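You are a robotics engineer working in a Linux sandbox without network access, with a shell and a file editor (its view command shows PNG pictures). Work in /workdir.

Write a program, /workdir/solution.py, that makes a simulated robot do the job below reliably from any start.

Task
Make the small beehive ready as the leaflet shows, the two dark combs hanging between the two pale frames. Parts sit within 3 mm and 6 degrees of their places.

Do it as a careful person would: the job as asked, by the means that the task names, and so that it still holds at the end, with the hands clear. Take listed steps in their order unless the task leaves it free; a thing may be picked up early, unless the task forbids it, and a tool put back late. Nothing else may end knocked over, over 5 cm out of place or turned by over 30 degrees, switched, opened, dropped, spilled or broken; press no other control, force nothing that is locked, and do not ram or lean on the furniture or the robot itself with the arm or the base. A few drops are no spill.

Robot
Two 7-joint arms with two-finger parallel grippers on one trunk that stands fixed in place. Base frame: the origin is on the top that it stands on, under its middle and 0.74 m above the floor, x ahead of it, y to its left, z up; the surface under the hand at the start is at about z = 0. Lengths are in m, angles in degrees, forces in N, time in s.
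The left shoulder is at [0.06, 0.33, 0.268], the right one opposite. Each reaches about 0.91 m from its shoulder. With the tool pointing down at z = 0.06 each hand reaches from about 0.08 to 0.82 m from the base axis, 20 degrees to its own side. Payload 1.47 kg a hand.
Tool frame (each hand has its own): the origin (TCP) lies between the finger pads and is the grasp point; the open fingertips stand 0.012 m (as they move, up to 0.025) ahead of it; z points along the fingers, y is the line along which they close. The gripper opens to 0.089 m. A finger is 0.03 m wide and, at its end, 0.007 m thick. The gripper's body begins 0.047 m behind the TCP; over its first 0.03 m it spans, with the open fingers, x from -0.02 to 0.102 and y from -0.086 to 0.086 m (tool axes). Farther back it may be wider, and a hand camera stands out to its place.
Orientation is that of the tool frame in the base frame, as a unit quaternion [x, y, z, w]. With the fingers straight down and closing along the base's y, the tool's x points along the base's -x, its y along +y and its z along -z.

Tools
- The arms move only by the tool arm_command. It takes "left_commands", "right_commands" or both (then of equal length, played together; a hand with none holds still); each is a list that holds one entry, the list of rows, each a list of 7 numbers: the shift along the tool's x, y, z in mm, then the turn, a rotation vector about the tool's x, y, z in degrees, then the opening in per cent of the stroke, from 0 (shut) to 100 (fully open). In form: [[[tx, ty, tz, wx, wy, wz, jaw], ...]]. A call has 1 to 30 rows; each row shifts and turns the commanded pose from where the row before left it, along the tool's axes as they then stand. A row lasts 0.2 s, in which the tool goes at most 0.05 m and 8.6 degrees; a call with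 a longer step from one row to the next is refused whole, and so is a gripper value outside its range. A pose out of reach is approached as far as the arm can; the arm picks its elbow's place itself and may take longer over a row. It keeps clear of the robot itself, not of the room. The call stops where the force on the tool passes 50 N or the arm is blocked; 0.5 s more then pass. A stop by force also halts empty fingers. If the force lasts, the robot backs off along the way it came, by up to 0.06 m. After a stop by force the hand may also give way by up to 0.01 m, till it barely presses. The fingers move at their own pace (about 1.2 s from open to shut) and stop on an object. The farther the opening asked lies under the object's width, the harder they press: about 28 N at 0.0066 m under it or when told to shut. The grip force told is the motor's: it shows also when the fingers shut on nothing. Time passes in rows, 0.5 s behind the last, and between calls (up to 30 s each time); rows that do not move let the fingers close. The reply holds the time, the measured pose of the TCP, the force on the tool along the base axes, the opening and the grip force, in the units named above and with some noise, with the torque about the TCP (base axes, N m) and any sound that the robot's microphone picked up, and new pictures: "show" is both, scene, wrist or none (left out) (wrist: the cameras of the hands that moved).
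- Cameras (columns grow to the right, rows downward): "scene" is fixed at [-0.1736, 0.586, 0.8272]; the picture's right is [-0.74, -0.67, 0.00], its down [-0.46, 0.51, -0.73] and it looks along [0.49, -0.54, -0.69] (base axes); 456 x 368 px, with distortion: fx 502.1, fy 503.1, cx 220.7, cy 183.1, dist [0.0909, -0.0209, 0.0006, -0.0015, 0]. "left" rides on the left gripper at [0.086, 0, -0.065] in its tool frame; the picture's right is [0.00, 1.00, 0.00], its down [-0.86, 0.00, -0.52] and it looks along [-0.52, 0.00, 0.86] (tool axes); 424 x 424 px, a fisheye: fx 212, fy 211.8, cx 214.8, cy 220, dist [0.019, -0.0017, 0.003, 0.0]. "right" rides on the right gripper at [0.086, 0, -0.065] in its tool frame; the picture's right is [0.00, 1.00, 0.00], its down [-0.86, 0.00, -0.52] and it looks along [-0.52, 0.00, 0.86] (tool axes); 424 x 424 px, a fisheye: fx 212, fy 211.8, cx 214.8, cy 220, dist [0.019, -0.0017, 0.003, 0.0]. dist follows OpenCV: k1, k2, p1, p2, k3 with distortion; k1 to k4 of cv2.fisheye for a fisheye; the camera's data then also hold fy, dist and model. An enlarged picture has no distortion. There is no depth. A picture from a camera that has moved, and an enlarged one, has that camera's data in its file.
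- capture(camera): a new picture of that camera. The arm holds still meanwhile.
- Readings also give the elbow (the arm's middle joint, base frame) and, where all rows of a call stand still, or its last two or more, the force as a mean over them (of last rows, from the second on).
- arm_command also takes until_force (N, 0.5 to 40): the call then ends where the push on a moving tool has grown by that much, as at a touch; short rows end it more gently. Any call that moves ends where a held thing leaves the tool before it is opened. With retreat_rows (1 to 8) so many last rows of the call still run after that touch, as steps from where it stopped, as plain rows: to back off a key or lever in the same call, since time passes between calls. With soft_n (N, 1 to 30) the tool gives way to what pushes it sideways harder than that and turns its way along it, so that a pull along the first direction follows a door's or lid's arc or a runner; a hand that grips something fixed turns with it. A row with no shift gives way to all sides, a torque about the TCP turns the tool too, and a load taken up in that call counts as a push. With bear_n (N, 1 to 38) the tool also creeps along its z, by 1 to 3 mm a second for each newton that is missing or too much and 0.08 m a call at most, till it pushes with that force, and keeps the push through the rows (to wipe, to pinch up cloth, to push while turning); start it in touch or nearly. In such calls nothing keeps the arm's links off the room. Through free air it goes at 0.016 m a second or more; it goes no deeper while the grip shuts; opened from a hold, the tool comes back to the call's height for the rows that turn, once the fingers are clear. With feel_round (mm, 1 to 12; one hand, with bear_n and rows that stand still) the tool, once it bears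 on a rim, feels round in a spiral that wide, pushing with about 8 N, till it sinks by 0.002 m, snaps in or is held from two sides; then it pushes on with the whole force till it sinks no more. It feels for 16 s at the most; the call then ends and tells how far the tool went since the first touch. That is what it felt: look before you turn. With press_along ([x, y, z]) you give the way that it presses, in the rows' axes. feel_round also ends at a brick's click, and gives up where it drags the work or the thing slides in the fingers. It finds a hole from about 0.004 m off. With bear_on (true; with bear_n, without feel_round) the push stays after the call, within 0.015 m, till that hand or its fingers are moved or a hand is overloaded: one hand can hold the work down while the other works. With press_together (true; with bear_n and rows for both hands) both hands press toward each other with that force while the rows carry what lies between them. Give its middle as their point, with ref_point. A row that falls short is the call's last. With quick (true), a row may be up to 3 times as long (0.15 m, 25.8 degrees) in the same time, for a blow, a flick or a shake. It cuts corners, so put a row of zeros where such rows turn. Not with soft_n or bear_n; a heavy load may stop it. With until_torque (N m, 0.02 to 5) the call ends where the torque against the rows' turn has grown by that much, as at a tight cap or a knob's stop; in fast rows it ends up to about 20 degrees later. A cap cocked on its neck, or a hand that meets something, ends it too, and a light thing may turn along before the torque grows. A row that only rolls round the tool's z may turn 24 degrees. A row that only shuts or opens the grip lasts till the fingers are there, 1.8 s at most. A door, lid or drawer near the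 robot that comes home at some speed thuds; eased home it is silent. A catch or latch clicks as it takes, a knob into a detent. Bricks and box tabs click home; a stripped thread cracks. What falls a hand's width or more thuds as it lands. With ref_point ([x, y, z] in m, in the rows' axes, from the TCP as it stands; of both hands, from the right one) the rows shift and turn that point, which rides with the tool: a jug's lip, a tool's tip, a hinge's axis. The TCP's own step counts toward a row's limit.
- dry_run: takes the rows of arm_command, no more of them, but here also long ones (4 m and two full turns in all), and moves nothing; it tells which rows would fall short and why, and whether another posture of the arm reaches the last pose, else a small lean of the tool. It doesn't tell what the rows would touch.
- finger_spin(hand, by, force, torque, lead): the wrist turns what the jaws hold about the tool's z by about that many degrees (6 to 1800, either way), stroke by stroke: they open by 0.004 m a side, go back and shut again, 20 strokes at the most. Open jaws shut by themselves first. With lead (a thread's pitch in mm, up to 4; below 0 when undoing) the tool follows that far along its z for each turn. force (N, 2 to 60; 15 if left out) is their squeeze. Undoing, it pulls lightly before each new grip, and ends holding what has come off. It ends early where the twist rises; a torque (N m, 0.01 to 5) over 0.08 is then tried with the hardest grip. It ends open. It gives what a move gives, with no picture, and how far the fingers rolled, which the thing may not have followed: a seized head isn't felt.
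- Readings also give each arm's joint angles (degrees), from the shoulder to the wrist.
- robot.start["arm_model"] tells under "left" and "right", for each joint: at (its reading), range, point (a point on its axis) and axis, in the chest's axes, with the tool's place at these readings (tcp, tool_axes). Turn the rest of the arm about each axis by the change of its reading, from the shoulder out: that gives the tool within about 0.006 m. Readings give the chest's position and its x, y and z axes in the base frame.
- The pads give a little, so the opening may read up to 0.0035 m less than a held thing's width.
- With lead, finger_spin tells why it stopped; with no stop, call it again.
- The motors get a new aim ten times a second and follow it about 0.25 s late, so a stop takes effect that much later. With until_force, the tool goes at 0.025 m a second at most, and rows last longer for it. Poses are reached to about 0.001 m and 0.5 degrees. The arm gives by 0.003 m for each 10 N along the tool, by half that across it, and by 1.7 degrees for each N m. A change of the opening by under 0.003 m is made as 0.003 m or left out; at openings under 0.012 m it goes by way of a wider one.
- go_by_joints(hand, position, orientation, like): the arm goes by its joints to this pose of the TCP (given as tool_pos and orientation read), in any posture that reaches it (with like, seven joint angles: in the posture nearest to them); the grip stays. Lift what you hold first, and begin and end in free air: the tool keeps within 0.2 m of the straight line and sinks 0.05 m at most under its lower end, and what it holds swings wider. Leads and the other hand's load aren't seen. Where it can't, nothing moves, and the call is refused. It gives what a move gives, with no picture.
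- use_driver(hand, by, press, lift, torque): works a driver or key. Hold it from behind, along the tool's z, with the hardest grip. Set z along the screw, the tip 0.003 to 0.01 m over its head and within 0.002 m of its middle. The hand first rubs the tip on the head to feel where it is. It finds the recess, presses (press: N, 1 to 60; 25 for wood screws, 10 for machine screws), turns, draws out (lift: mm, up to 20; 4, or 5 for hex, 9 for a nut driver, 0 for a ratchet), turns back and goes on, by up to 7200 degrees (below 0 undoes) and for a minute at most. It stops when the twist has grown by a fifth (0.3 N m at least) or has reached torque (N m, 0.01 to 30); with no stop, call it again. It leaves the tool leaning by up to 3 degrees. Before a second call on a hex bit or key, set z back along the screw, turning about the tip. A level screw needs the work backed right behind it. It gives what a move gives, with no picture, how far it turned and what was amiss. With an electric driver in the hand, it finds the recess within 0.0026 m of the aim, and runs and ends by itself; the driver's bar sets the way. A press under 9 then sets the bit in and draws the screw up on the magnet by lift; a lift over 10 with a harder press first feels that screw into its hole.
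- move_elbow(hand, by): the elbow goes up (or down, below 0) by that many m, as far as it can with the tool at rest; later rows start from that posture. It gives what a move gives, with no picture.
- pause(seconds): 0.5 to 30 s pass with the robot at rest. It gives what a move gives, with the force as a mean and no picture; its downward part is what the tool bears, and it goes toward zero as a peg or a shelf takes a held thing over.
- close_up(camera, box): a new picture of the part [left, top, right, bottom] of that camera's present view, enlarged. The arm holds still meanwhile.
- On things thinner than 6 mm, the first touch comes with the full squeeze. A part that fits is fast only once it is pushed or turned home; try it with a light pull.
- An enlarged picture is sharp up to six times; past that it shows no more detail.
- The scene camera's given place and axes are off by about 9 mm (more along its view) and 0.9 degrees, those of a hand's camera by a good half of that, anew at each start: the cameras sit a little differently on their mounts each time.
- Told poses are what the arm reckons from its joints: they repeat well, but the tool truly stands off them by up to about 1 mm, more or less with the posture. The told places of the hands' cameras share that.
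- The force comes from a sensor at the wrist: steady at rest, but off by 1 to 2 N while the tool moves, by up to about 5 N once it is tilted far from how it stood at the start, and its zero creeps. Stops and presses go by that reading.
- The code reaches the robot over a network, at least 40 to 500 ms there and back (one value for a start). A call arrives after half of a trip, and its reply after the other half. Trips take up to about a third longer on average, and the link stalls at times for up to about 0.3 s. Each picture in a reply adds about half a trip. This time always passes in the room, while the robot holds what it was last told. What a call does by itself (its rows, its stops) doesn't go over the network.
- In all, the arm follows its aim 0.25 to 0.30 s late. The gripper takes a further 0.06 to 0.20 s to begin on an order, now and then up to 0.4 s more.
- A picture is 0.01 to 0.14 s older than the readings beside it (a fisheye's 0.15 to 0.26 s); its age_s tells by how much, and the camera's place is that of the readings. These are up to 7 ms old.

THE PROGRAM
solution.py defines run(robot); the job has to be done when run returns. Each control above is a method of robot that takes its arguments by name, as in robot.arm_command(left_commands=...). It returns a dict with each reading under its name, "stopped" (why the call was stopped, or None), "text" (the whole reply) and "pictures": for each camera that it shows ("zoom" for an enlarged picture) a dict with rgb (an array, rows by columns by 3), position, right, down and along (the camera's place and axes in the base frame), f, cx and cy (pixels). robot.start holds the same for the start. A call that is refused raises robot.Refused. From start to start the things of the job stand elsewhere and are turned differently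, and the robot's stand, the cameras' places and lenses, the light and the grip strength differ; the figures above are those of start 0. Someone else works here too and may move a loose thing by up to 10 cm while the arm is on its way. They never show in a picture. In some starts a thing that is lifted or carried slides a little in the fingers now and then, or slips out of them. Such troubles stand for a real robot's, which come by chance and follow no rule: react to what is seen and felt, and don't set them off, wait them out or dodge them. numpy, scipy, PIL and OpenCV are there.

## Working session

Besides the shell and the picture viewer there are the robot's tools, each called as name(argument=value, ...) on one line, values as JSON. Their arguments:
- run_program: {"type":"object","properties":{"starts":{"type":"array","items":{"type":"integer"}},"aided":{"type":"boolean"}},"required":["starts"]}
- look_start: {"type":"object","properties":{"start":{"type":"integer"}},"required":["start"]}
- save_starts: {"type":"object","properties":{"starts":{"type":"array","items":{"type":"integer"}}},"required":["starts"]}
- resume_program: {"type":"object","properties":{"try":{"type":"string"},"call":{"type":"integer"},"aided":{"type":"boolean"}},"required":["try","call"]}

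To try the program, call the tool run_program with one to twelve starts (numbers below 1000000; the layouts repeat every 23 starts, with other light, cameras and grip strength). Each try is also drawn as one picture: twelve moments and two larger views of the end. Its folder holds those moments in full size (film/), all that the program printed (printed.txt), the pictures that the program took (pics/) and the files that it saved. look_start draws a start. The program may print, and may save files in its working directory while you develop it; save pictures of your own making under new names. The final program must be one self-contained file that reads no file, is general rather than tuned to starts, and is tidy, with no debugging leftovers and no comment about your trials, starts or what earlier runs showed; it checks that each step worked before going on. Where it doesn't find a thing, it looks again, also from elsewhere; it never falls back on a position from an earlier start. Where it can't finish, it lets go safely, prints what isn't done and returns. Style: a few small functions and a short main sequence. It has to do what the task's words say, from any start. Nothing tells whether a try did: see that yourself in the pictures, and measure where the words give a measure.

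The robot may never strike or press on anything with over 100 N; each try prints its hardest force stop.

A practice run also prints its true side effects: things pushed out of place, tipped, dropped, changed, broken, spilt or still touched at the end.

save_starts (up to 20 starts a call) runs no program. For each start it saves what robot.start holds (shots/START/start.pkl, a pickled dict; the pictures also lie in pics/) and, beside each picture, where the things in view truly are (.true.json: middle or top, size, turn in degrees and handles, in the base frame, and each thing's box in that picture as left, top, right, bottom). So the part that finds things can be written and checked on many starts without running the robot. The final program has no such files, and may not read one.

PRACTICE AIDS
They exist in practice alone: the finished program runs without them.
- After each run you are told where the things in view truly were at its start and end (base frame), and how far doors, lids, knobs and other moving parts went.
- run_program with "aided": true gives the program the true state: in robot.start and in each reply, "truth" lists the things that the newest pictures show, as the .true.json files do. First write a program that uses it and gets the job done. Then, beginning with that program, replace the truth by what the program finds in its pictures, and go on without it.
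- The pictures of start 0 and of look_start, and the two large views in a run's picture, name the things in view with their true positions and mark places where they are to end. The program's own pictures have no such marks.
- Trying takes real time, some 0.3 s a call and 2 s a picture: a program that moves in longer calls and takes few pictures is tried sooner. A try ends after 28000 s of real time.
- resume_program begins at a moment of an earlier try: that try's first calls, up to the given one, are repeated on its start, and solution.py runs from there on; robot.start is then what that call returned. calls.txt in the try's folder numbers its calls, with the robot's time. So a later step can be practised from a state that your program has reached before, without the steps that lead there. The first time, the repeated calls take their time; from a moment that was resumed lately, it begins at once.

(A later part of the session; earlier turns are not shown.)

```bash
cd /workdir; cat src/d_arm.py src/e_plan.py
```

```text
# ---------------------------------------------------------------- moving

class Trouble(Exception):
    """A step did not work as planned."""


class Slid(Trouble):
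    """The load has moved in the fingers."""


class Refusal(Trouble):
    """There is no way for a move."""


class Chain:
    """An arm's joints: where they put the tool, and which angles reach a pose."""

    def __init__(self, model, chest, side):
        self.side, self.start, self.limits = side, np.radians(model["at"]), np.radians(model["range"])
        self.points = 1000 * np.add(model["point"], chest)
        self.axes = model["axis"] / norm(model["axis"], axis=1)[:, None]
        self.tool = pose(1000 * np.add(model["tcp"], chest),
                         Rotation.from_matrix(np.transpose(model["tool_axes"])).as_matrix())
        self.shoulder = self.points[0]
        self.neighbour = Thing("other arm", RESTING_ARM, shift(*self.shoulder * (1, -1, 0)))

    def forward(self, angles):
        """The tool's pose, and a point on each joint's axis with its direction."""
        turns = Rotation.from_rotvec(self.axes * (angles - self.start)[:, None]).as_matrix()
        R, origin, points, axes = np.eye(3), np.zeros(3), [], []
        for part, point, axis in zip(turns, self.points, self.axes):
            points.append(R @ point + origin)
            axes.append(R @ axis)
            R = R @ part
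            origin = points[-1] - R @ point
        return pose(origin, R) @ self.tool, np.array(points), np.array(axes)

    def straight(self, start, end):
        """Whether the tool goes nearly straight between these angles."""
        path = np.array([self.forward(angles)[0][:3, 3] for angles in np.linspace(start, end, 7)])
        return (norm(path - np.linspace(path[0], path[-1], 7), axis=1).max() < 120
                and path[:, 2].min() > path[[0, -1], 2].min() - 30)

    def seeds(self, goal):
        """Rough postures for a pose: elbow up, and near the shoulder also with the wrist turned over."""
        wrist = apply(goal, (0, 0, -250)) - self.shoulder
        bearing, yaw = np.arctan2(wrist[1], wrist[0]), np.arctan2(-goal[0, 1], goal[1, 1])
        turned = self.side * np.array([bearing, 0, 0, 0, 0, 0, bearing - yaw + np.pi])
        over = [(s, -0.3, -s, 2.8, 2.5 * s, -0.5, -2.5 * s) for s in SIDES if norm(wrist[:2]) < 230]
        return wrap(turned + [(0, 0, 0, 2.1, 0, 1, 0), *over], 2 * np.pi)

    def solve(self, goal, angles):
        """Angles near these that reach the pose, well within the joints' ranges; else None."""
        weights = np.array([1, 1, 1, 1, 0.2, 1, 1] if abs(angles[4]) > 1.6 else [1, 1, 0.2, 1, 1, 1, 1])
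        for _ in range(25):
            T, points, axes = self.forward(angles)
            miss = np.r_[(goal - T)[:3, 3] / 300,
                         Rotation.from_matrix(goal[:3, :3] @ T[:3, :3].T).as_rotvec()]
            if abs(miss).max() < 0.002:
                spare = np.minimum(angles - self.limits[:, 0], self.limits[:, 1] - angles)
                return angles if spare.min() > 0.08 else None
            slopes = np.r_[np.cross(axes, T[:3, 3] - points).T / 300, axes.T] * weights
            step = weights * (slopes.T @ np.linalg.solve(slopes @ slopes.T + 1e-3 * np.eye(6), miss))
            angles = angles + step * min(1, 0.5 / abs(step).max())
        return None


class Arm:
    """One arm with its camera. Its pose is that of its tool."""

    def __init__(self, robot, name, side):
        self.robot, self.name, self.side = robot, name, side
        self.chain = Chain(robot.start["arm_model"][name], robot.start["chest position"], -side)
        self.camera, self.opening, self.load, self.grasp = Camera(), 89, None, None
        self.note(robot.start)
        self.first = View(robot.start["pictures"][name], self.camera, self.hand[0])

    def note(self, reply):
        position, orientation, gap, angles = (reply[f"{self.name}_{reading}"] for reading in (
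            "tool_pos", "orientation", "finger_gap", "joint angles"))
        self.T = pose(np.multiply(position, 1000), Rotation.from_quat(orientation).as_matrix())
        self.gap, self.angles = 1000 * gap, np.radians(angles)
        self.hand = hand_at(self.T, self.gap)

    def movers(self, T):
        """The fingers, the wrist and the load, with the tool at T."""
        return [*hand_at(T, self.gap), *([Thing("load", self.load.shape, T @ self.load.local)] if self.load else [])]

    def call(self, control, **arguments):
        try:
            reply = getattr(self.robot, control)(**arguments)
        except self.robot.Refused as refusal:
            raise Refusal(f"the {self.name} arm refused to move: {refusal}") from refusal
        self.note(reply)
        if self.load and self.gap < self.grasp.width / 2:
            raise Trouble("it slipped out of the fingers")
        return reply

    def play(self, rows, **options):
        """Play rows of shifts and turns. Tells whether nothing stopped them."""
        rows = [[*map(float, row), min(100, self.opening / 0.889)] for row in rows]
        return not any(self.call("arm_command", **{self.name + "_commands": [rows[i:i + 30]]}, **options)["stopped"]
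                       for i in range(0, len(rows), 30))

    def move(self, goal, step=20, **options):
        """Go straight to a pose, so many mm a row. Tells whether nothing stopped the arm."""
        way = between(self.T, goal)
        count = 1 + int(max(norm(way[:3]) / step, norm(way[3:]) / 5))
        way /= count
        return self.play([[*way[:3] @ twist(way * i)[:3, :3], *way[3:]] for i in range(count)], **options)

    def slide(self, way, step=20, **options):
        return self.move(shift(*way) @ self.T, step, **options)

    def align(self, goal, point=(0, 0, 20)):
        """Come to a pose in free air, and bring this point of the tool to its place exactly.
        The motors take whole millimetres and half degrees."""
        free = self.move(goal)
        for _ in range(3):
            miss = between(self.T, goal)
            if free and abs(miss[3:]).max() > 0.35:
                free = self.move(self.T @ twist(miss * (0, 0, 0, 0.6, 0.6, 0.6)))
        for _ in range(2):
            miss = apply(goal, point) - apply(self.T, point)
            if free and abs(miss[:2]).max() > 0.6:
                free = self.slide(miss.round())
        if not free or norm(between(self.T, goal)) > 4:
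            raise Trouble(f"the {self.name} arm did not reach its place")

    def swing(self, angles):
        T = self.chain.forward(angles)[0]
        if self.call("go_by_joints", hand=self.name, position=(T[:3, 3] / 1000).tolist(),
                     orientation=Rotation.from_matrix(T[:3, :3]).as_quat().tolist(),
                     like=np.degrees(angles).tolist())["stopped"]:
            raise Trouble(f"the {self.name} arm met something")

    def jump(self, angles, splits=4):
        """Go to these joint angles; by halves where the way is bent or refused, at last by rows."""
        if not splits or self.chain.straight(self.angles, angles):
            with suppress(Refusal):
                return self.swing(angles)
        if splits:
            self.jump((self.angles + angles) / 2, splits - 1)
            self.jump(angles, splits - 1)
        elif not self.move(self.chain.forward(angles)[0]):
            raise Trouble(f"the {self.name} arm met something")

    def feel(self):
        """Press down lightly and feel round for a hole."""
        self.play(np.zeros((2, 6)), bear_n=6, feel_round=3, press_along=(-self.T[2, :3]).tolist())

    def grip(self, opening):
        self.opening = opening
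        self.play([np.zeros(6)])

    def look(self, points=None):
        """A picture taken at rest; enlarged round the points, if they fill only a part of it."""
        self.call("pause", seconds=0.5)
        half = np.inf
        if points is not None:
            pixels = self.first.project(apply(self.first.hand.T @ inv(self.T), points))
            low, high = pixels.min(0).clip(50, 374), pixels.max(0).clip(50, 374)
            half = max(35, (high - low).max() / 2 + 20)
        if half > 170:
            picture = self.robot.capture(camera=self.name)["pictures"][self.name]
        else:
            corners = np.r_[(low + high) / 2 - half, (low + high) / 2 + half].clip(0, 424)
            picture = self.robot.close_up(camera=self.name, box=corners.astype(int).tolist())["pictures"]["zoom"]
        return View(picture, self.camera, self.hand[0])

# ---------------------------------------------------------------- planning

CARRY = 155     # whatever travels keeps above this height
HIGH = np.radians([-25, 0, 105, 0, 100])    # the middle joints in a high posture, tool down


def down(yaw, lean=0):
    """The tool pointing down; a positive lean puts its camera on the upper side."""
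    return turn("z", yaw) @ turn("y", 180 + lean)


class Grasp:
    """The tool's pose on a part, given by where the middle of the fingertips lies."""

    def __init__(self, tips, width, cost=0, margin=6):
        self.T, self.width, self.cost = tips @ shift(z=-fingertip(width)), width, cost
        self.gap = max(14, round(width + margin))


def grasps(top, width, depth, yaws, leans, aside=0, margin=8, cost=0, T=np.eye(4)):
    """Grasps from above whose lowest corner reaches that deep under the point top."""
    return [Grasp(T @ shift(*top) @ shift(z=(15 - aside) * abs(np.sin(np.radians(lean))) - depth)
                  @ down(yaw, lean) @ shift(x=aside * np.sign(lean)), width, cost + max(lean, -1.5 * lean), margin)
            for yaw in yaws for lean in sorted({*leans, *np.negative(leans)})]


def room(mover, things):
    """The least distance from a thing to the table and to other things."""
    points = mover.points
    least = points[:, 2].min()
    for thing in things:
        near = points[thing.distance_to_box(points) < 30]
        if len(near):
            theirs = thing.points[mover.distance_to_box(thing.points) < 30]
            least = min(least, thing.distance(near).min(), mover.distance(theirs).min(initial=30))
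    return least


def hand_at(T, gap):
    return Thing("fingers", fingers_shape(round(gap)), T), Thing("wrist", WRIST, T)


def lowest(*things):
    return min(thing.points[:, 2].min() for thing in things)


def backed(T, gap):
    """The pose drawn back along the tool till the hand is over everything."""
    return T @ shift(z=-max(60, (CARRY - lowest(*hand_at(T, gap))) / max(0.25, -T[2, 2])))


def lifted(T, grasp, shape):
    """The pose raised till the hand and its load are over everything."""
    load = Thing("load", shape, T @ inv(grasp))
    return shift(z=max(25, CARRY - lowest(load, *hand_at(T, 20)))) @ T


def posture(chain, poses, bend=0.6):
    """The easiest (effort, last angles) with which the arm passes through these poses, bent at least so far."""
    best = np.inf, None
    for angles in chain.seeds(poses[0]):
        least = worst = 90 * (angles[5] < 0)
        for T in poses:
            angles = chain.solve(T, angles) if worst < best[0] else None
            if angles is None or angles[3] < bend:
                break
            elbow, roll = np.degrees(angles[[3, 6]])
            worst = max(worst, least + max(elbow - 160, 140 - 2 * elbow, 0) + max(abs(roll) - 140, 0) / 3)
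        else:
            best = min(best, (worst, angles), key=lambda way: way[0])
    return best


def strain(chain, poses, gap, things):
    """How awkward it is to pass through these poses; infinite where the arm can't."""
    effort, angles = posture(chain, poses, 0.95)
    if angles is None:
        return np.inf
    fingers, wrist = (min(room(part, [*things, chain.neighbour]) for part in parts)
                      for parts in zip(*[hand_at(T, gap) for T in poses]))
    if fingers < -1 or wrist < 4:
        return np.inf
    return effort + 3 * max(0, 8 - fingers) + 1.5 * max(0, 30 - wrist) + 5 * max(0, 16 - wrist)


def approach(shape, T, grasp):
    """The tool's poses round a part at T: gripping, near, with the part lifted, and drawn back."""
    tool = T @ grasp.T
    return tool, tool @ shift(z=-50), lifted(tool, grasp.T, shape), backed(tool, grasp.gap)


def station(chain, shape, T, grasp, things):
    """The strain of taking up or setting down a part at T."""
    if (T @ grasp.T)[2, 2] > -0.25 or room(hand_at(T @ grasp.T, grasp.width)[0], things) < -1:
        return np.inf
    return strain(chain, approach(shape, T, grasp), grasp.gap, things)


def choose(arms, shape, start, choices, goals, things, failed=()):
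    """The easiest (strain, arm, grasp, goal) to bring a part from start to one of the goals."""
    best = np.inf, None, None, None
    for grasp, arm in product(sorted(choices, key=lambda g: g.cost), arms):
        cost = grasp.cost + 40 * failed.count((arm, grasp))
        if cost < best[0]:
            cost += station(arm.chain, shape, start, grasp, things)
        for goal in goals if cost < best[0] else ():
            total = cost + station(arm.chain, shape, goal, grasp, things)
            if total < best[0]:
                best = total, arm, grasp, goal
    return best


def free_spots(shape, T, things):
    """Poses on the bare table for a part that is tilted as in T, those between the arms first."""
    rest = shift(*-apply(T, shape.middle)[:2], -apply(T, shape.points)[:, 2].min()) @ T
    places = sorted(product(range(220, 521, 30), range(-420, 421, 30), [0]),
                    key=lambda place: norm(np.subtract(place, (380, 0, 0))))
    gaps = np.min([thing.distance_to_box(places) for thing in things], axis=0)
    return [shift(*place) @ turn("z", yaw) @ rest
            for place in np.array(places)[gaps > shape.radius + 20][:24:3] for yaw in range(0, 360, 90)]


def leeway(arm, angles, things):
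    return min(room(mover, things) for mover in arm.movers(arm.chain.forward(angles)[0]))


def clear(arm, start, end, things, margin):
    """Whether the hand and its load keep high and free while the joints go from start to end."""
    floor = min(CARRY, lowest(*arm.movers(arm.T))) - 15
    for angles in np.linspace(start, end, 3 + int(abs(end - start).max() / 0.1))[1:-1]:
        movers = arm.movers(arm.chain.forward(angles)[0])
        if (lowest(*movers) < floor or leeway(arm, angles, things) < margin
                or room(movers[1], [arm.chain.neighbour]) < 0):
            return False
    return True


def route(arm, poses, things):
    """Joint angles that lead to the last pose, in a posture that suits them all."""
    end = posture(arm.chain, poses)[1]
    if end is None:
        raise Refusal(f"the {arm.name} arm can't reach there")
    ends = arm.angles, end
    raised = [arm.chain.solve(shift(z=90) @ arm.chain.forward(angles)[0], angles) for angles in ends]
    high = [np.r_[angles[0], HIGH, angles[6]] for angles in ends]
    margins = 12, max(2, min(leeway(arm, angles, things) for angles in ends) - 5)
    for margin, stops in product(margins, ([], raised[:1], raised[1:], raised, high[:1], high[1:], high,
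                                           [raised[0], *high], [*high, raised[1]], [raised[0], *high, raised[1]])):
        if all(angles is not None for angles in stops) and all(
                clear(arm, a, b, things, margin) for a, b in zip([arm.angles, *stops], [*stops, end])):
            return [*stops, end]
    raise Refusal(f"the {arm.name} arm has no free way")


ALL_ROUND = range(0, 360, 30)
GRASPS = {
    EXCLUDER: grasps((0, 0, 98), 5, 24, (90, 270), (0, 12, 24)),
    TROUGH: grasps((0, 0, 97), 4.8, 24, (0, 180), (0, 12, 24)),
    FLOAT: grasps((0, 0, 90), 12, 20, (0, 90, 180, 270), (0, 12, 24), aside=5),
    COMB: grasps((0, 0, 88), 20, 16, (90, 270), (0, 10), margin=4),
    FOUNDATION: grasps((0, 0, 88), 18, 13, (90, 270), (0, 10), margin=4),
    CROWN: grasps((16.8, 0, 22.5), 15.5, 13, (90, 270), (0, 12, 24)),
    BUNG: grasps((0, 0, 20.5), 36, 12, ALL_ROUND, (0, 12, 24, 32), aside=7),
    CAGE: grasps((0, 0, 54), 24, 14, ALL_ROUND, (0, 12, 24, 32), aside=7),
    ROOF: grasps((0, 0, 57), 19, 17, (0, 180), (0, 12, 24)),
    SLIDE: [Grasp(shift(0, -22, 44) @ turn("x", lean) @ down(yaw), 14, abs(lean - 10) + (yaw == 270) * 40)
            for lean in (0, 10, 20, 30) for yaw in (90, 270)],
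}
SIDE_EDGES = [grasp for y in (-8, -18)
              for grasp in grasps((0, y, 15), 50, 12, (90, 270), (0, 12, 24, 36), margin=10, T=inv(ON_KNOB))]
PAD = np.array([(x, 0, -z) for x in range(-12, 13, 3) for z in range(2, 27, 3)])
LEANS = 0, 0, 8, -8, 18, -18, 30, -30, 45, -45


def pinches(part, things, seed):
    """Grasps of any kind that may lift a part from where it lies, the firmest first."""
    random, shape, found = np.random.default_rng(seed), part.shape, {}
    solids = [solid for solid in shape.solids if min(*np.ptp(solid[0], axis=0), np.ptp(solid[1])) > 2]
    for outline, heights, *_ in islice(cycle(solids), 12000):
        corners = np.array([(*corner, z) for corner in outline for z in heights])
        side = np.diff(outline, axis=0, append=outline[:1])[random.integers(len(outline))]
        y = np.r_[-side[1], side[0], 0] / norm(side) if random.random() < 0.7 else np.array([0, 0, random.choice(SIDES)])
        width, x = np.ptp(corners @ y), np.cross(y, -part.T[2, :3])
        if width > 70 or norm(x) < 0.5:
            continue
        spot, lean, margin = random.uniform(corners.min(0), corners.max(0)), *map(random.choice, (LEANS, (6, 10)))
        x /= norm(x)
        tips = (pose(spot + y * ((corners.mean(0) - spot) @ y), np.c_[x, y, np.cross(x, y)])
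                @ turn("y", lean) @ shift(*random.uniform((-10, 0, 0), (10, 0, 12))))
        touch = PAD[np.max([shape.distance(apply(tips, PAD + (0, s * (width / 2 - 0.6), 0))) for s in SIDES], axis=0) < 0]
        if len(touch) > 3:
            lever = norm(apply(tips, touch.mean(0)) - shape.skin.mean(0)) / (2 + norm(touch.std(0)))
            cost = 30 + 4 * lever + 200 / len(touch) + abs(lean) / 2 + 60 * (1 - norm(np.cross(y, part.T[2, :3]))) - 2 * margin
            found.setdefault((*y.round(1), lean), []).append(Grasp(tips, width, cost, margin))

    def free(grasp):
        wide, shut = (hand_at(part.T @ grasp.T, gap)[0] for gap in (grasp.gap, grasp.width + 1))
        return room(wide, [part, *things]) > 1.5 and room(shut, things) > 1 and room(shut, [part]) > -0.7

    return [grasp for kind in found.values()
            for grasp in islice(filter(free, sorted(kind, key=lambda grasp: grasp.cost)), 4)]


def offers(arms, shape, poses, choices, things, failed=()):
    """The (strain, arm, grasp) with which a part can be had at one of these poses, easiest first."""
    found = [(grasp.cost + 40 * failed.count((arm, grasp))
              + min(station(arm.chain, shape, T, grasp, things) for T in poses), arm, grasp)
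             for arm, grasp in product(arms, choices)]
    return sorted((offer for offer in found if offer[0] < np.inf), key=lambda offer: offer[0])


def meeting(giver, held, taker, grasp, things):
    """The easiest (strain, pose of the part) at which one hand can take it from the other."""
    across = giver.side * (grasp.T - held.T)[:3, 2]
    ahead = np.cross(across, (held.T + grasp.T)[:3, :3] @ (0.05, 0, -1))
    axes = np.array([ahead, across, np.cross(ahead, across)])
    upright = pose(axes=axes / norm(axes, axis=1)[:, None]) @ pose(-(held.T + grasp.T)[:3, 3] / 2)
    best = np.inf, None
    for x, yaw, tilt in product((380, 320), (0, -30, 30), (0, -20, 20)):
        T = shift(x, 0, 280) @ turn("z", yaw) @ turn("x", tilt) @ upright
        cost = 0
        for arm, own, other in ((giver, held, grasp), (taker, grasp, held)):
            if cost < best[0]:
                cost += strain(arm.chain, (T @ own.T, T @ own.T @ shift(z=-80)), own.gap,
                               [*things, *hand_at(T @ other.T, other.width)])
        if cost < best[0]:
            best = cost, T
    return best


def apart(held, grasp):
    """Whether two hands have room on one part."""
    fingers, wrist = hand_at(shift(z=999) @ grasp.T, grasp.gap)
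    other = hand_at(shift(z=999) @ held.T, held.gap)
    return room(fingers, other) > 0 and room(wrist, other) > 4


def choose_handover(givers, takers, things):
    """Of these offers, the easiest (strain, giver, its grasp, taker, its grasp, meeting)."""
    best = np.inf, None, None, None, None, None
    pairs = sorted(((a[0] + b[0], *a[1:], *b[1:]) for a, b in product(givers, takers) if a[1] is not b[1]),
                   key=lambda pair: pair[0])
    for cost, *hands in islice((pair for pair in pairs if apart(pair[2], pair[4])), 40):
        if cost + 15 < best[0]:
            more, T = meeting(*hands, things)
            if cost + more < best[0]:
                best = cost + more, *hands, T
    return best


def shoves(part, way, things):
    """The (cost, tool pose) of shut fingers on the table just behind a part, to push it this way."""
    unit = way / norm(way)
    behind = part.middle * (1, 1, 0) - unit * ((part.middle - part.points) @ unit).max() + (0, 0, 3)
    for lean, towards, yaw in product((0, 15, 30, 40), ALL_ROUND, ALL_ROUND):
        if lean or not towards:
            T = turn("z", towards) @ turn("x", lean) @ down(yaw)
            points = hand_at(T, 0)[0].points
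            low = points[points[:, 2] < points[:, 2].min() + 3].mean(0)
            starts = (pose(behind - low - unit * gap) for gap in (10, 20, 30, 40))
            start = next((start for start in starts if part.distance(apply(start, points)).min() > 3), None)
            if start is not None and room(hand_at(start @ T, 0)[0], things) > 0:
                yield lean, start @ T


def choose_push(arms, part, things):
    """The easiest (strain, arm, tool pose, way) to push a part to where it has more room."""
    ways = [length * turn("z", yaw)[:3, 0] for yaw in range(0, 360, 15) for length in (70, 120)]
    ends = part.middle + ways
    gaps = [thing.distance_to_box(ends) for thing in things if thing.shape is not STAND]
    gaps += [norm((ends - arm.chain.shoulder)[:, :2], axis=1) - 170 for arm in arms]
    crowding = 100 - np.min([*gaps, 250 - abs(ends[:, 0] - 350)], axis=0).clip(max=100)
    best, least = (np.inf, None, None, None), min(room(part, things), 0) - 1
    for base, way in sorted(zip(3 * crowding, ways), key=lambda option: option[0]):
        steps = pose(np.linspace(0 * way, way, 9))
        if base + 50 < best[0] and all(room(Thing("", part.shape, step @ part.T), things) > least for step in steps):
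            for (cost, T), arm in product(shoves(part, way, things), arms):
                if base + cost + 15 < best[0]:
                    cost += base + strain(arm.chain, [backed(T, 0), *steps[::2] @ T, backed(steps[-1] @ T, 0)], 0, things)
                    best = min(best, (cost, arm, T, way), key=lambda option: option[0])
    return best
```

```bash
cd /workdir; cat src/f_job.py
```

```text
# ---------------------------------------------------------------- the job

REST = 150, 800
LOOKOUTS = np.array([(150, 620), (330, 580), (380, 320), (400, 50), (160, 80)])
NUDGES = sorted([(0, 0, -0.5), (0, 0, 0.5), (0, -3.5, 0), (0, 3.5, 0),
                 *[(x, y, 0) for x, y in product(range(-2, 3), repeat=2) if x * x + y * y < 5]],
                key=lambda nudge: norm(np.multiply(nudge, (1, 1, 2.2))))
ATTEMPTS = 8
SEEN = 0.4      # a thing is there if this share of its edges is met
LIKELY, SURE = 3.1, 3.8     # scores of a hunt


class Part(Thing):
    """A thing with its place on a base. From the height entry down to it the way is narrow,
    and within slack of it nothing else can hold the part up."""

    def __init__(self, name, shape, base, place, entry, slack):
        super().__init__(name, shape)
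        self.base, self.entry, self.slack, self.tried, self.origin = base, entry, slack, [], None
        self.askew = shape is SLIDE
        self.fall = 7 * (shape in (COMB, FOUNDATION))     # fingers on a frame may have no room lower down
        self.places = [shift(*place) @ turn("z", yaw) for yaw in range(0, 360, max(30, shape.period))]

    @property
    def goals(self):
        return [shift(z=self.fall) @ self.base.T @ place for place in self.places]

    def seated(self, tolerance):
        return self.known and self.base.known and any(
            self.shape.distance(apply(inv(self.base.T @ place), self.points)).max() < tolerance
            for place in self.places)


class Bench:
    """The two arms and all that stands on the table."""

    def __init__(self, robot):
        self.arms = Arm(robot, "left", 1), Arm(robot, "right", -1)
        self.detours = cycle([(0, 0), (40, 50), (20, -50)])
        self.hive = hive = Thing("hive", HIVE)
        self.holder, self.leaflet = Thing("frame holder", HOLDER), Thing("leaflet", LEAFLET)
        self.cage_stand = Thing("cage stand", CAGE_STAND)
        self.excluder = Part("queen excluder", EXCLUDER, hive, (48, 0, 12.5), 89, 10)
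        self.trough = Part("feeder trough", TROUGH, hive, (81.5, 0, 12.5), 98, 10)
        self.floats = [Part("float", FLOAT, self.trough, (0, 25 * s, 3), 68, 10) for s in SIDES]
        self.frames = [Part("comb" if shape is COMB else "pale frame", shape, hive, (x, 0, 22.5), 12, 3.2)
                       for shape, x in zip((FOUNDATION, COMB, COMB, FOUNDATION), FRAME_PLACES)]
        self.slide = Part("entrance slide", SLIDE, hive, (-40, -68.6, 11.5), 38, 10)
        self.crown = Part("crown board", CROWN, hive, (0, 0, 112.3), 8, 2.2)
        self.bung = Part("feed bung", BUNG, self.crown, (81.6, 0, 0.3), 6.5, 2.8)
        self.cage = Part("queen cage", CAGE, self.crown, (-31.2, 0, -33), 40, 10)
        self.roof = Part("roof", ROOF, hive, (0, 0, 106), 15, 4.5)
        self.parts = [self.excluder, self.trough, *self.floats, *self.frames, self.slide,
                      self.crown, self.bung, self.cage, self.roof]
        self.things = [Thing("stand", STAND, np.eye(4)), hive, self.holder, self.leaflet, self.cage_stand, *self.parts]
        self.excluder.local, self.excluder.carrier = shift(-67.5, 0, 12), self.holder
        for frame, x in zip(self.frames, HOLDER_PLACES):
            frame.local, frame.carrier = shift(x, 0, 18), self.holder

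    def others(self, *left_out):
        return [thing for thing in self.things if thing.known and thing not in left_out]

    def partner(self, arm):
        return self.arms[arm is self.arms[0]]

    def travel(self, arm, *poses):
        for angles in route(arm, poses, [*self.others(arm.load), *self.partner(arm).hand]):
            arm.jump(angles)

    def look_out(self, arm, x, y):
        goal = shift(x, y * arm.side, 400) @ down(180)
        if norm(between(arm.T, goal)) > 5:
            self.travel(arm, goal)

    def park(self, arm):
        self.look_out(arm, *REST)

    def survey(self):
        """Views of the whole table, from other places than the time before."""
        views, detour = [], next(self.detours)
        for arm in self.arms:
            self.park(self.partner(arm))
            for place in LOOKOUTS + detour:
                self.look_out(arm, *place)
                views.append(arm.look())
            arm.camera.table = table_colour(views[-len(LOOKOUTS):])
            self.park(arm)
        return views

    def circle(self, arm, points):
        """Close views of these points from three sides, from as near as the arm can come."""
        self.park(self.partner(arm))
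        middle, views = points.mean(0)[:2], []
        bearing = np.degrees(np.arctan2(*(middle - arm.chain.shoulder[:2])[::-1]))
        for yaw, height in ((80, 280), (180, 240), (280, 280)):
            for place in np.linspace(middle, (380, 250 * arm.side), 6)[:4]:
                goal = shift(*place, height) @ down(bearing + yaw) @ shift(x=15)
                if strain(arm.chain, [goal], arm.gap, self.others()) < np.inf:
                    with suppress(Trouble):
                        self.travel(arm, goal)
                        views.append(arm.look(points))
                        break
        return views

    def by_distance(self, place):
        return sorted(self.arms, key=lambda arm: norm(place - arm.chain.shoulder))

    def find_all(self):
        for arm in self.arms:
            arm.move(shift(z=max(0, 400 - arm.T[2, 3])) @ arm.T, 40)
        for _ in range(3):
            views = self.survey()
            if find(self.hive, views, self.others(self.hive)) > SEEN - 0.1:
                break
        else:
            raise Trouble("the hive is not to be seen")
        find(self.leaflet, views, self.others(), range(-116, -63, 4))
        for arm in self.by_distance(self.hive.middle)[::-1]:
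            close, wide = self.circle(arm, self.hive.points), [view for view in views if view.camera is arm.camera]
            for passes in range(1, 5):
                if calibrate(arm.camera, self.hive, close, wide) > SEEN + 0.2 and passes > 1:
                    break
        self.locate(views)
        if not all(part.known for part in self.parts):
            self.locate(self.survey())

    def confirm(self, thing, views):
        """Forget the place of a thing that is not there any more."""
        if thing.known and not self.follow(thing, nearest(views, thing.middle), (4, 4, 1, 0, 0, 4))[0] > SEEN:
            thing.lose()

    def seek(self, thing, views):
        if not thing.known and not find(thing, views, self.others()) > SEEN:
            if thing.known and thing.last_seen is None:     # a poor match is still a place to look at
                thing.lose()
            thing.local = None

    def seek_frames(self, views):
        """Find the holder by the frames that it still has, and tell the combs by their colour."""
        frames = [frame for frame in self.frames if frame.carrier is self.holder]
        if not frames:
            return
        places = [frame.local[0, 3] for frame in frames]
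        stocked = Thing("stocked holder", stocked_holder(places, self.excluder.carrier is self.holder), self.holder.T)
        self.holder.T = None
        self.confirm(stocked, views)
        self.seek(stocked, views)
        if not stocked.known:
            return
        self.holder.T = shift(z=-stocked.T[2, 3]) @ stocked.T

        def darkness(x):
            bar = apply(stocked.T, [[(x, y, 106) for y in range(-40, 41, 10)]])
            return sum((sample(view.likeness("comb") - view.likeness("pale"), at) * view.inside(at)).sum()
                       for view in views for at in [view.project(bar)])

        for frame, x in zip(sorted(frames, key=lambda frame: frame.shape is COMB), sorted(places, key=darkness)):
            frame.local = shift(x, 0, 18)

    def locate(self, views):
        """Make sure of each loose thing, and search for those that are not where they were."""
        loose = [thing for thing in (self.roof, self.crown, self.trough, self.slide, self.cage, *self.floats,
                                     self.bung, self.cage_stand) if thing.carrier is None]
        before = self.hive.T
        for thing in (self.hive, *loose):
            self.confirm(thing, views)
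        self.seek(self.hive, views)
        if not self.hive.known:     # a part may cover it
            self.hive.T = before
        self.seek_frames(views)
        for thing in loose:
            self.seek(thing, views)

    def whereabouts(self, part, views):
        """The places where a part may be, those near to where it was last seen first."""
        places, last = [part.middle] if part.known else [], part.last_seen
        if last is None:
            return places
        _, T = hunt(part.shape, nearest(views, last, 5), self.others(part), last * (1, 1, 0.3), 230)
        places += [apply(T, part.shape.middle), np.minimum(last, (np.inf, np.inf, 90))]
        return sorted(places, key=lambda place: norm((place - last)[:2]) > 200)

    def track_down(self, part, places):
        """Look closely at these places, till a part is found lying there in any way."""
        part.local, part.carrier, part.askew, best = None, None, True, LIKELY
        for place in places:
            corners, views = place + (part.shape.radius + 20) * np.array(list(product(SIDES, repeat=3))), []
            for arm in self.by_distance(place):
                if len(views) < 2:
                    views += self.circle(arm, corners)
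            if not views:
                continue
            if part.base.known:
                self.watch_base(part, views)
            score, T = hunt(part.shape, views, self.others(part), place, part.shape.radius + 40)
            if score > best:
                best, part.T = score, T
            if best > SURE:
                break

    def measure(self, thing, views, spread, axes=None, effort=100):
        hands = [part for arm in self.arms if arm.camera is not views[-1].camera for part in arm.hand]
        return fit(thing, views, spread, [*self.others(), *hands], axes, effort)

    def follow(self, thing, views, spread, axes=None, margin=0.06):
        """Correct a known pose; a far one counts only if it fits clearly better.
        Gives the share of edges met, and how far the thing has moved."""
        start, points = thing.T, thing.points
        best, T = SEEN - 0.1, start
        for width, effort, handicap in ((np.minimum(spread, 0.6), 25, 0), (spread, 100, margin)):
            thing.T = start
            self.measure(thing, views, width, axes, effort)
            share = self.measure(thing, views, spread, axes, 0)
            if share - handicap > best:
                best, T = share, thing.T
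        thing.T = T
        return np.nan if np.isnan(share) else best, norm(thing.points - points, axis=1).max()

    def take(self, arm, part, grasp):
        """Come over the part, look twice on the way to it, and grip it."""
        height, tilt = (3, 3) if part.askew else (0.5, 0.3) if part.carrier is self.holder else (2, 0.3)
        spread = 4, 4, height, tilt, tilt, 4
        part.tried.append((arm, grasp))
        arm.grip(grasp.gap)
        if part.carrier in self.arms:
            self.travel(arm, part.T @ grasp.T, part.T @ grasp.T @ shift(z=-80))
        else:
            self.travel(arm, *approach(part.shape, part.T, grasp))
        if part is self.excluder:
            arm.move(arm.T @ shift(y=60))     # edge-on it shows too little
        views = [arm.look(part.points)]
        if self.measure(part, views, spread) < SEEN:
            raise Trouble("it is not where it was")
        arm.move(part.T @ grasp.T @ shift(z=-40))
        views.append(arm.look(part.points))
        share, moved = self.follow(part, views[1:], spread)
        if share < SEEN:
            raise Trouble("it is not where it was")
        if moved < 3:
            self.follow(part, views, spread)
        goal = part.T @ grasp.T
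        arm.align(goal @ shift(z=-24))
        if not arm.slide((goal - arm.T)[:3, 3].round(), 3, until_force=4) and between(arm.T, goal)[2] > 2.5:
            raise Trouble("the fingers met something")
        arm.grip(0)
        if not grasp.width - 4.5 < arm.gap < grasp.gap - 2.5:
            raise Trouble("the grip missed")
        if part.carrier in (None, self.holder):
            part.origin = part.T
        part.rest_on(arm)
        arm.load, arm.grasp = part, grasp
        part.local = twist(between(np.eye(4), part.local @ grasp.T) * (1, 0, 1, 0, 1, 0)) @ inv(grasp.T)

    def pick(self, arm, part, grasp):
        self.park(self.partner(arm))
        self.take(arm, part, grasp)
        self.lift(arm)

    def lift(self, arm):
        height = (lifted(arm.T, inv(arm.load.local), arm.load.shape) - arm.T)[2, 3]
        if not (arm.slide((0, 0, 24), 4) and arm.slide((0, 0, height - 24), 12)):
            raise Trouble("it did not come up")

    def let_go(self, arm):
        arm.load = None
        arm.grip(arm.grasp.gap)
        arm.move(arm.T @ shift(z=-24), 6)
        arm.move(backed(arm.T, arm.gap))

    def set_down(self, arm, T):
        """Lower the load until it rests, at about this pose, and let go."""
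        part = arm.load
        tool = T @ inv(part.local)
        self.travel(arm, tool, backed(tool, arm.grasp.gap), lifted(tool, inv(part.local), part.shape))
        if arm.slide((0, 0, (tool - arm.T)[2, 3] + 20), 5, until_force=4):
            arm.slide((0, 0, -28), 1, until_force=2.5)
        part.rest_on(None)
        self.let_go(arm)

    def slippage(self, arm, views, margin):
        """Measure the load in the fingers. Gives how far it has moved there."""
        part = arm.load
        y, z = arm.T[:3, 1], (0, 0, 1)
        axes = pose(apply(arm.T, (0, 0, 15)), Rotation.from_matrix(np.c_[np.cross(y, z), y, z]).as_matrix())
        return self.follow(part, views, (1.6, 0.6, 4.5, 0.4, 4, 5 if part.shape is FLOAT else 0.4), axes, margin)[1]

    def watch_hive(self, view):
        if self.follow(self.hive, [view], (4, 4, 0.5, 0, 0, 2))[0] < SEEN - 0.05:
            raise Trouble("the hive is not where it was")

    def watch_base(self, part, views):
        self.follow(part.base, views, (2, 2, 0.5, 0, 0, 0.7), margin=0.1)

    def sight(self, arm, place):
        """Look at the load and at its place, and correct the base's pose."""
        part = arm.load
        view = arm.look(np.r_[part.points, apply(part.base.T @ place, part.shape.points)])
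        self.watch_base(part, [view])
        return view

    def put(self, arm):
        """Bring the load over its place, see how it sits in the fingers, and ease it home."""
        part = arm.load
        place = min(part.places, key=lambda place: station(
            arm.chain, part.shape, shift(z=part.fall) @ part.base.T @ place, arm.grasp, self.others(part)))
        lead = 0, 0, 78 * (part in self.frames)
        off_wall, lean = (-7, 4) if part is self.slide else (0, 0)

        def above(z, x=0, y=0, yaw=0, tilt=0):
            return part.base.T @ shift(x, y, z) @ place @ turn("z", yaw) @ turn("x", tilt) @ inv(part.local)

        def height():
            return (apply(part.T, lead) - apply(part.base.T @ place, lead))[2]

        def lower(z, step, force):
            return height() < z + 0.5 or arm.slide((0, 0, z - height()), step, until_force=force)

        def straighten():
            return not lean or arm.move(part.T @ turn("x", 1 - lean) @ inv(part.local))

        self.travel(arm, above(part.fall), backed(above(part.fall), arm.grasp.gap),
                    shift(10, 10, 12) @ lifted(above(0, y=off_wall), inv(part.local), part.shape))
        wide = arm.look(np.r_[part.points, self.hive.points])
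        self.watch_hive(wide)
        arm.slide((-10, -10, -12))
        self.slippage(arm, [wide.carried(arm.hand[0]), self.sight(arm, place)], 0.04)
        arm.align(above(height(), y=off_wall), apply(part.local, lead))
        if not lower(part.entry + 8, 5, 5):
            raise Trouble("it met something")
        stop = next((z for z in range(part.fall, 0, -1)
                     if room(hand_at(above(z - 1), arm.grasp.gap)[0], self.others(part)) < 0.5), -10)
        for x, y, yaw in NUDGES:
            if self.slippage(arm, [self.sight(arm, place)], 0.13) > 4:
                raise Slid("it slid in the fingers")
            arm.align(above(part.entry + 4, x, y, yaw, lean), apply(part.local, lead))
            if (lower(max(4, stop, part.entry - 14), 1.5, 3) and straighten()
                    and lower(max(4, stop), 5, 5) and lower(stop, 1, 3)):
                break
            if part.shape.period == ROUND and height() > part.slack:
                arm.feel()
            if height() < part.slack:
                break
            arm.slide((0, 0, max(2, part.entry + 4 - height())), 5)
        else:
            raise Trouble("it would not go in")
        part.carrier, part.local = part.base, place
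        self.let_go(arm)

    def check(self, arm, part):
        """See that a part sits in its place."""
        if part is not self.roof:
            self.watch_hive(arm.look(self.hive.points))
        middle, points = part.middle, part.points
        share, _ = self.follow(part, [arm.look(points)], (3, 3, 3, 2, 2, 2), margin=0.25)
        if share < SEEN - 0.05 or norm(part.middle - middle) > 3.5 or (part.points - points)[:, 2].max() > 5:
            raise Trouble("it does not sit right")

    def hand_over(self, part, giver, held, taker, grasp, T):
        """Take a part as it lies, and pass it at T to the hand that can put it in its place."""
        self.pick(giver, part, held)
        self.slippage(giver, [giver.look(part.points)], 0.13)
        self.travel(giver, T @ inv(part.local) @ shift(z=-80), T @ inv(part.local))
        part.askew = True
        self.take(taker, part, grasp)
        self.let_go(giver)
        self.park(giver)

    def relay(self, part, holds):
        """Lay a part where either hand can take it. Tells whether there is a way to."""
        shape, things = part.shape, self.others(part)
        spots = (T for T in free_spots(shape, part.T, things) if all(
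            any(station(arm.chain, shape, T, hold, things) < np.inf for hold in holds) for arm in self.arms))
        _, arm, hold, spot = choose(self.arms, shape, part.T, holds, list(islice(spots, 8)), things, part.tried)
        if arm:
            self.pick(arm, part, hold)
            self.set_down(arm, spot)
        return bool(arm)

    def push(self, part):
        """Push a part out of a tight spot with the shut fingers."""
        _, arm, T, way = choose_push(self.arms, part, self.others(part))
        if arm is None:
            raise Trouble("no arm can reach it")
        self.park(self.partner(arm))
        arm.grip(0)
        self.travel(arm, pose(way) @ T, T, backed(T, 0))
        arm.align(T @ shift(z=-24))
        arm.move(shift(z=-6) @ T, 2, until_force=3)
        arm.slide((0, 0, 1))
        start = arm.T
        arm.slide(way, 5, until_force=9)
        part.T = pose((arm.T - start)[:3, 3] * 0.9) @ part.T
        arm.slide(way * -0.06 + (0, 0, 3))
        arm.move(backed(arm.T, 0), 10)
        arm.grip(89)

    def fetch(self, part):
        """Get the part into a hand that can put it in its place."""
        for _ in range(3):
            if not (part.known and part.base.known):
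                raise Trouble("it is not to be seen")
            shape, things = part.shape, self.others(part)
            _, arm, grasp, _ = choose(self.arms, shape, part.T, GRASPS[shape], part.goals, things, part.tried)
            if arm:
                return self.pick(arm, part, grasp)
            holds = SIDE_EDGES * (shape is SLIDE) + pinches(part, things, len(part.tried))
            givers = offers(self.arms, shape, [part.T], holds, things, part.tried)
            takers = offers(self.arms, shape, part.goals, GRASPS[shape], things, part.tried)
            cost, *plan = choose_handover(givers, takers, things)
            if cost < np.inf:
                return self.hand_over(part, *plan)
            if not (givers and self.relay(part, holds)):
                self.push(part)
            self.track_down(part, [part.middle])
        raise Trouble("no arm can take it")

    def draw_back(self):
        """Raise the hands over everything, each with its load if it still has one."""
        for arm in sorted(self.arms, key=lambda arm: arm.load is not None):
            part, arm.load = arm.load, None
            if part and arm.gap > max(2, arm.grasp.width - 4.5):
                arm.load = part
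                self.lift(arm)
            elif part or arm.T[2, 3] < 350:
                if part and part.carrier is arm:
                    part.lose()
                arm.grip(max(arm.opening, arm.gap + 6))
                arm.move(backed(arm.T, arm.gap), 10)

    def put_aside(self, arm):
        """Set the load down where it came from, or else on the bare table."""
        shape, origin, things = arm.load.shape, arm.load.origin, self.others(arm.load)
        self.park(self.partner(arm))
        for T in (origin, *free_spots(shape, origin, things), *free_spots(shape, arm.load.T, things)):
            if station(arm.chain, shape, T, arm.grasp, things) < np.inf:
                return self.set_down(arm, T)
        raise Trouble("there is no room to set it down")

    def recover(self, part, trouble):
        """Get ready for a new attempt."""
        self.draw_back()
        for arm in self.arms:
            if arm.load and (isinstance(trouble, Refusal) or arm.grasp not in GRASPS[arm.load.shape]):
                self.put_aside(arm)
        if isinstance(trouble, Refusal) and part.known:
            return
        if part.carrier not in self.arms:
            if part.known:
                part.last_seen = part.middle
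            views = self.survey()
            self.locate(views)
            self.track_down(part, self.whereabouts(part, views))
        elif not isinstance(trouble, Slid):
            self.locate(self.survey())

    def install(self, part):
        last = None
        for attempt in range(ATTEMPTS):
            try:
                if last:
                    self.recover(part, last)
                if part.carrier is None and part.seated(2 + 0.3 * attempt):
                    return part.rest_on(part.base)
                if part.carrier not in self.arms:
                    self.fetch(part)
                arm = part.carrier
                self.put(arm)
                return self.check(arm, part)
            except Trouble as trouble:
                print(f"{part.name}: {trouble}")
                last = trouble
        raise last

    def finish(self):
        """Let go of everything and take the hands away."""
        with suppress(Trouble):
            self.draw_back()
        for arm in sorted(self.arms, key=lambda arm: arm.load is None):
            with suppress(Trouble):
                if arm.load:
                    self.put_aside(arm)
                self.park(arm)


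def run(robot):
    bench = Bench(robot)
    waiting = list(bench.parts)
    try:
        bench.find_all()
        while waiting:
            bench.install(waiting[0])
            waiting.pop(0)
    except Trouble as trouble:
        print(f"Stopped: {trouble}. Not done:", ", ".join(part.name for part in waiting))
    bench.finish()
```

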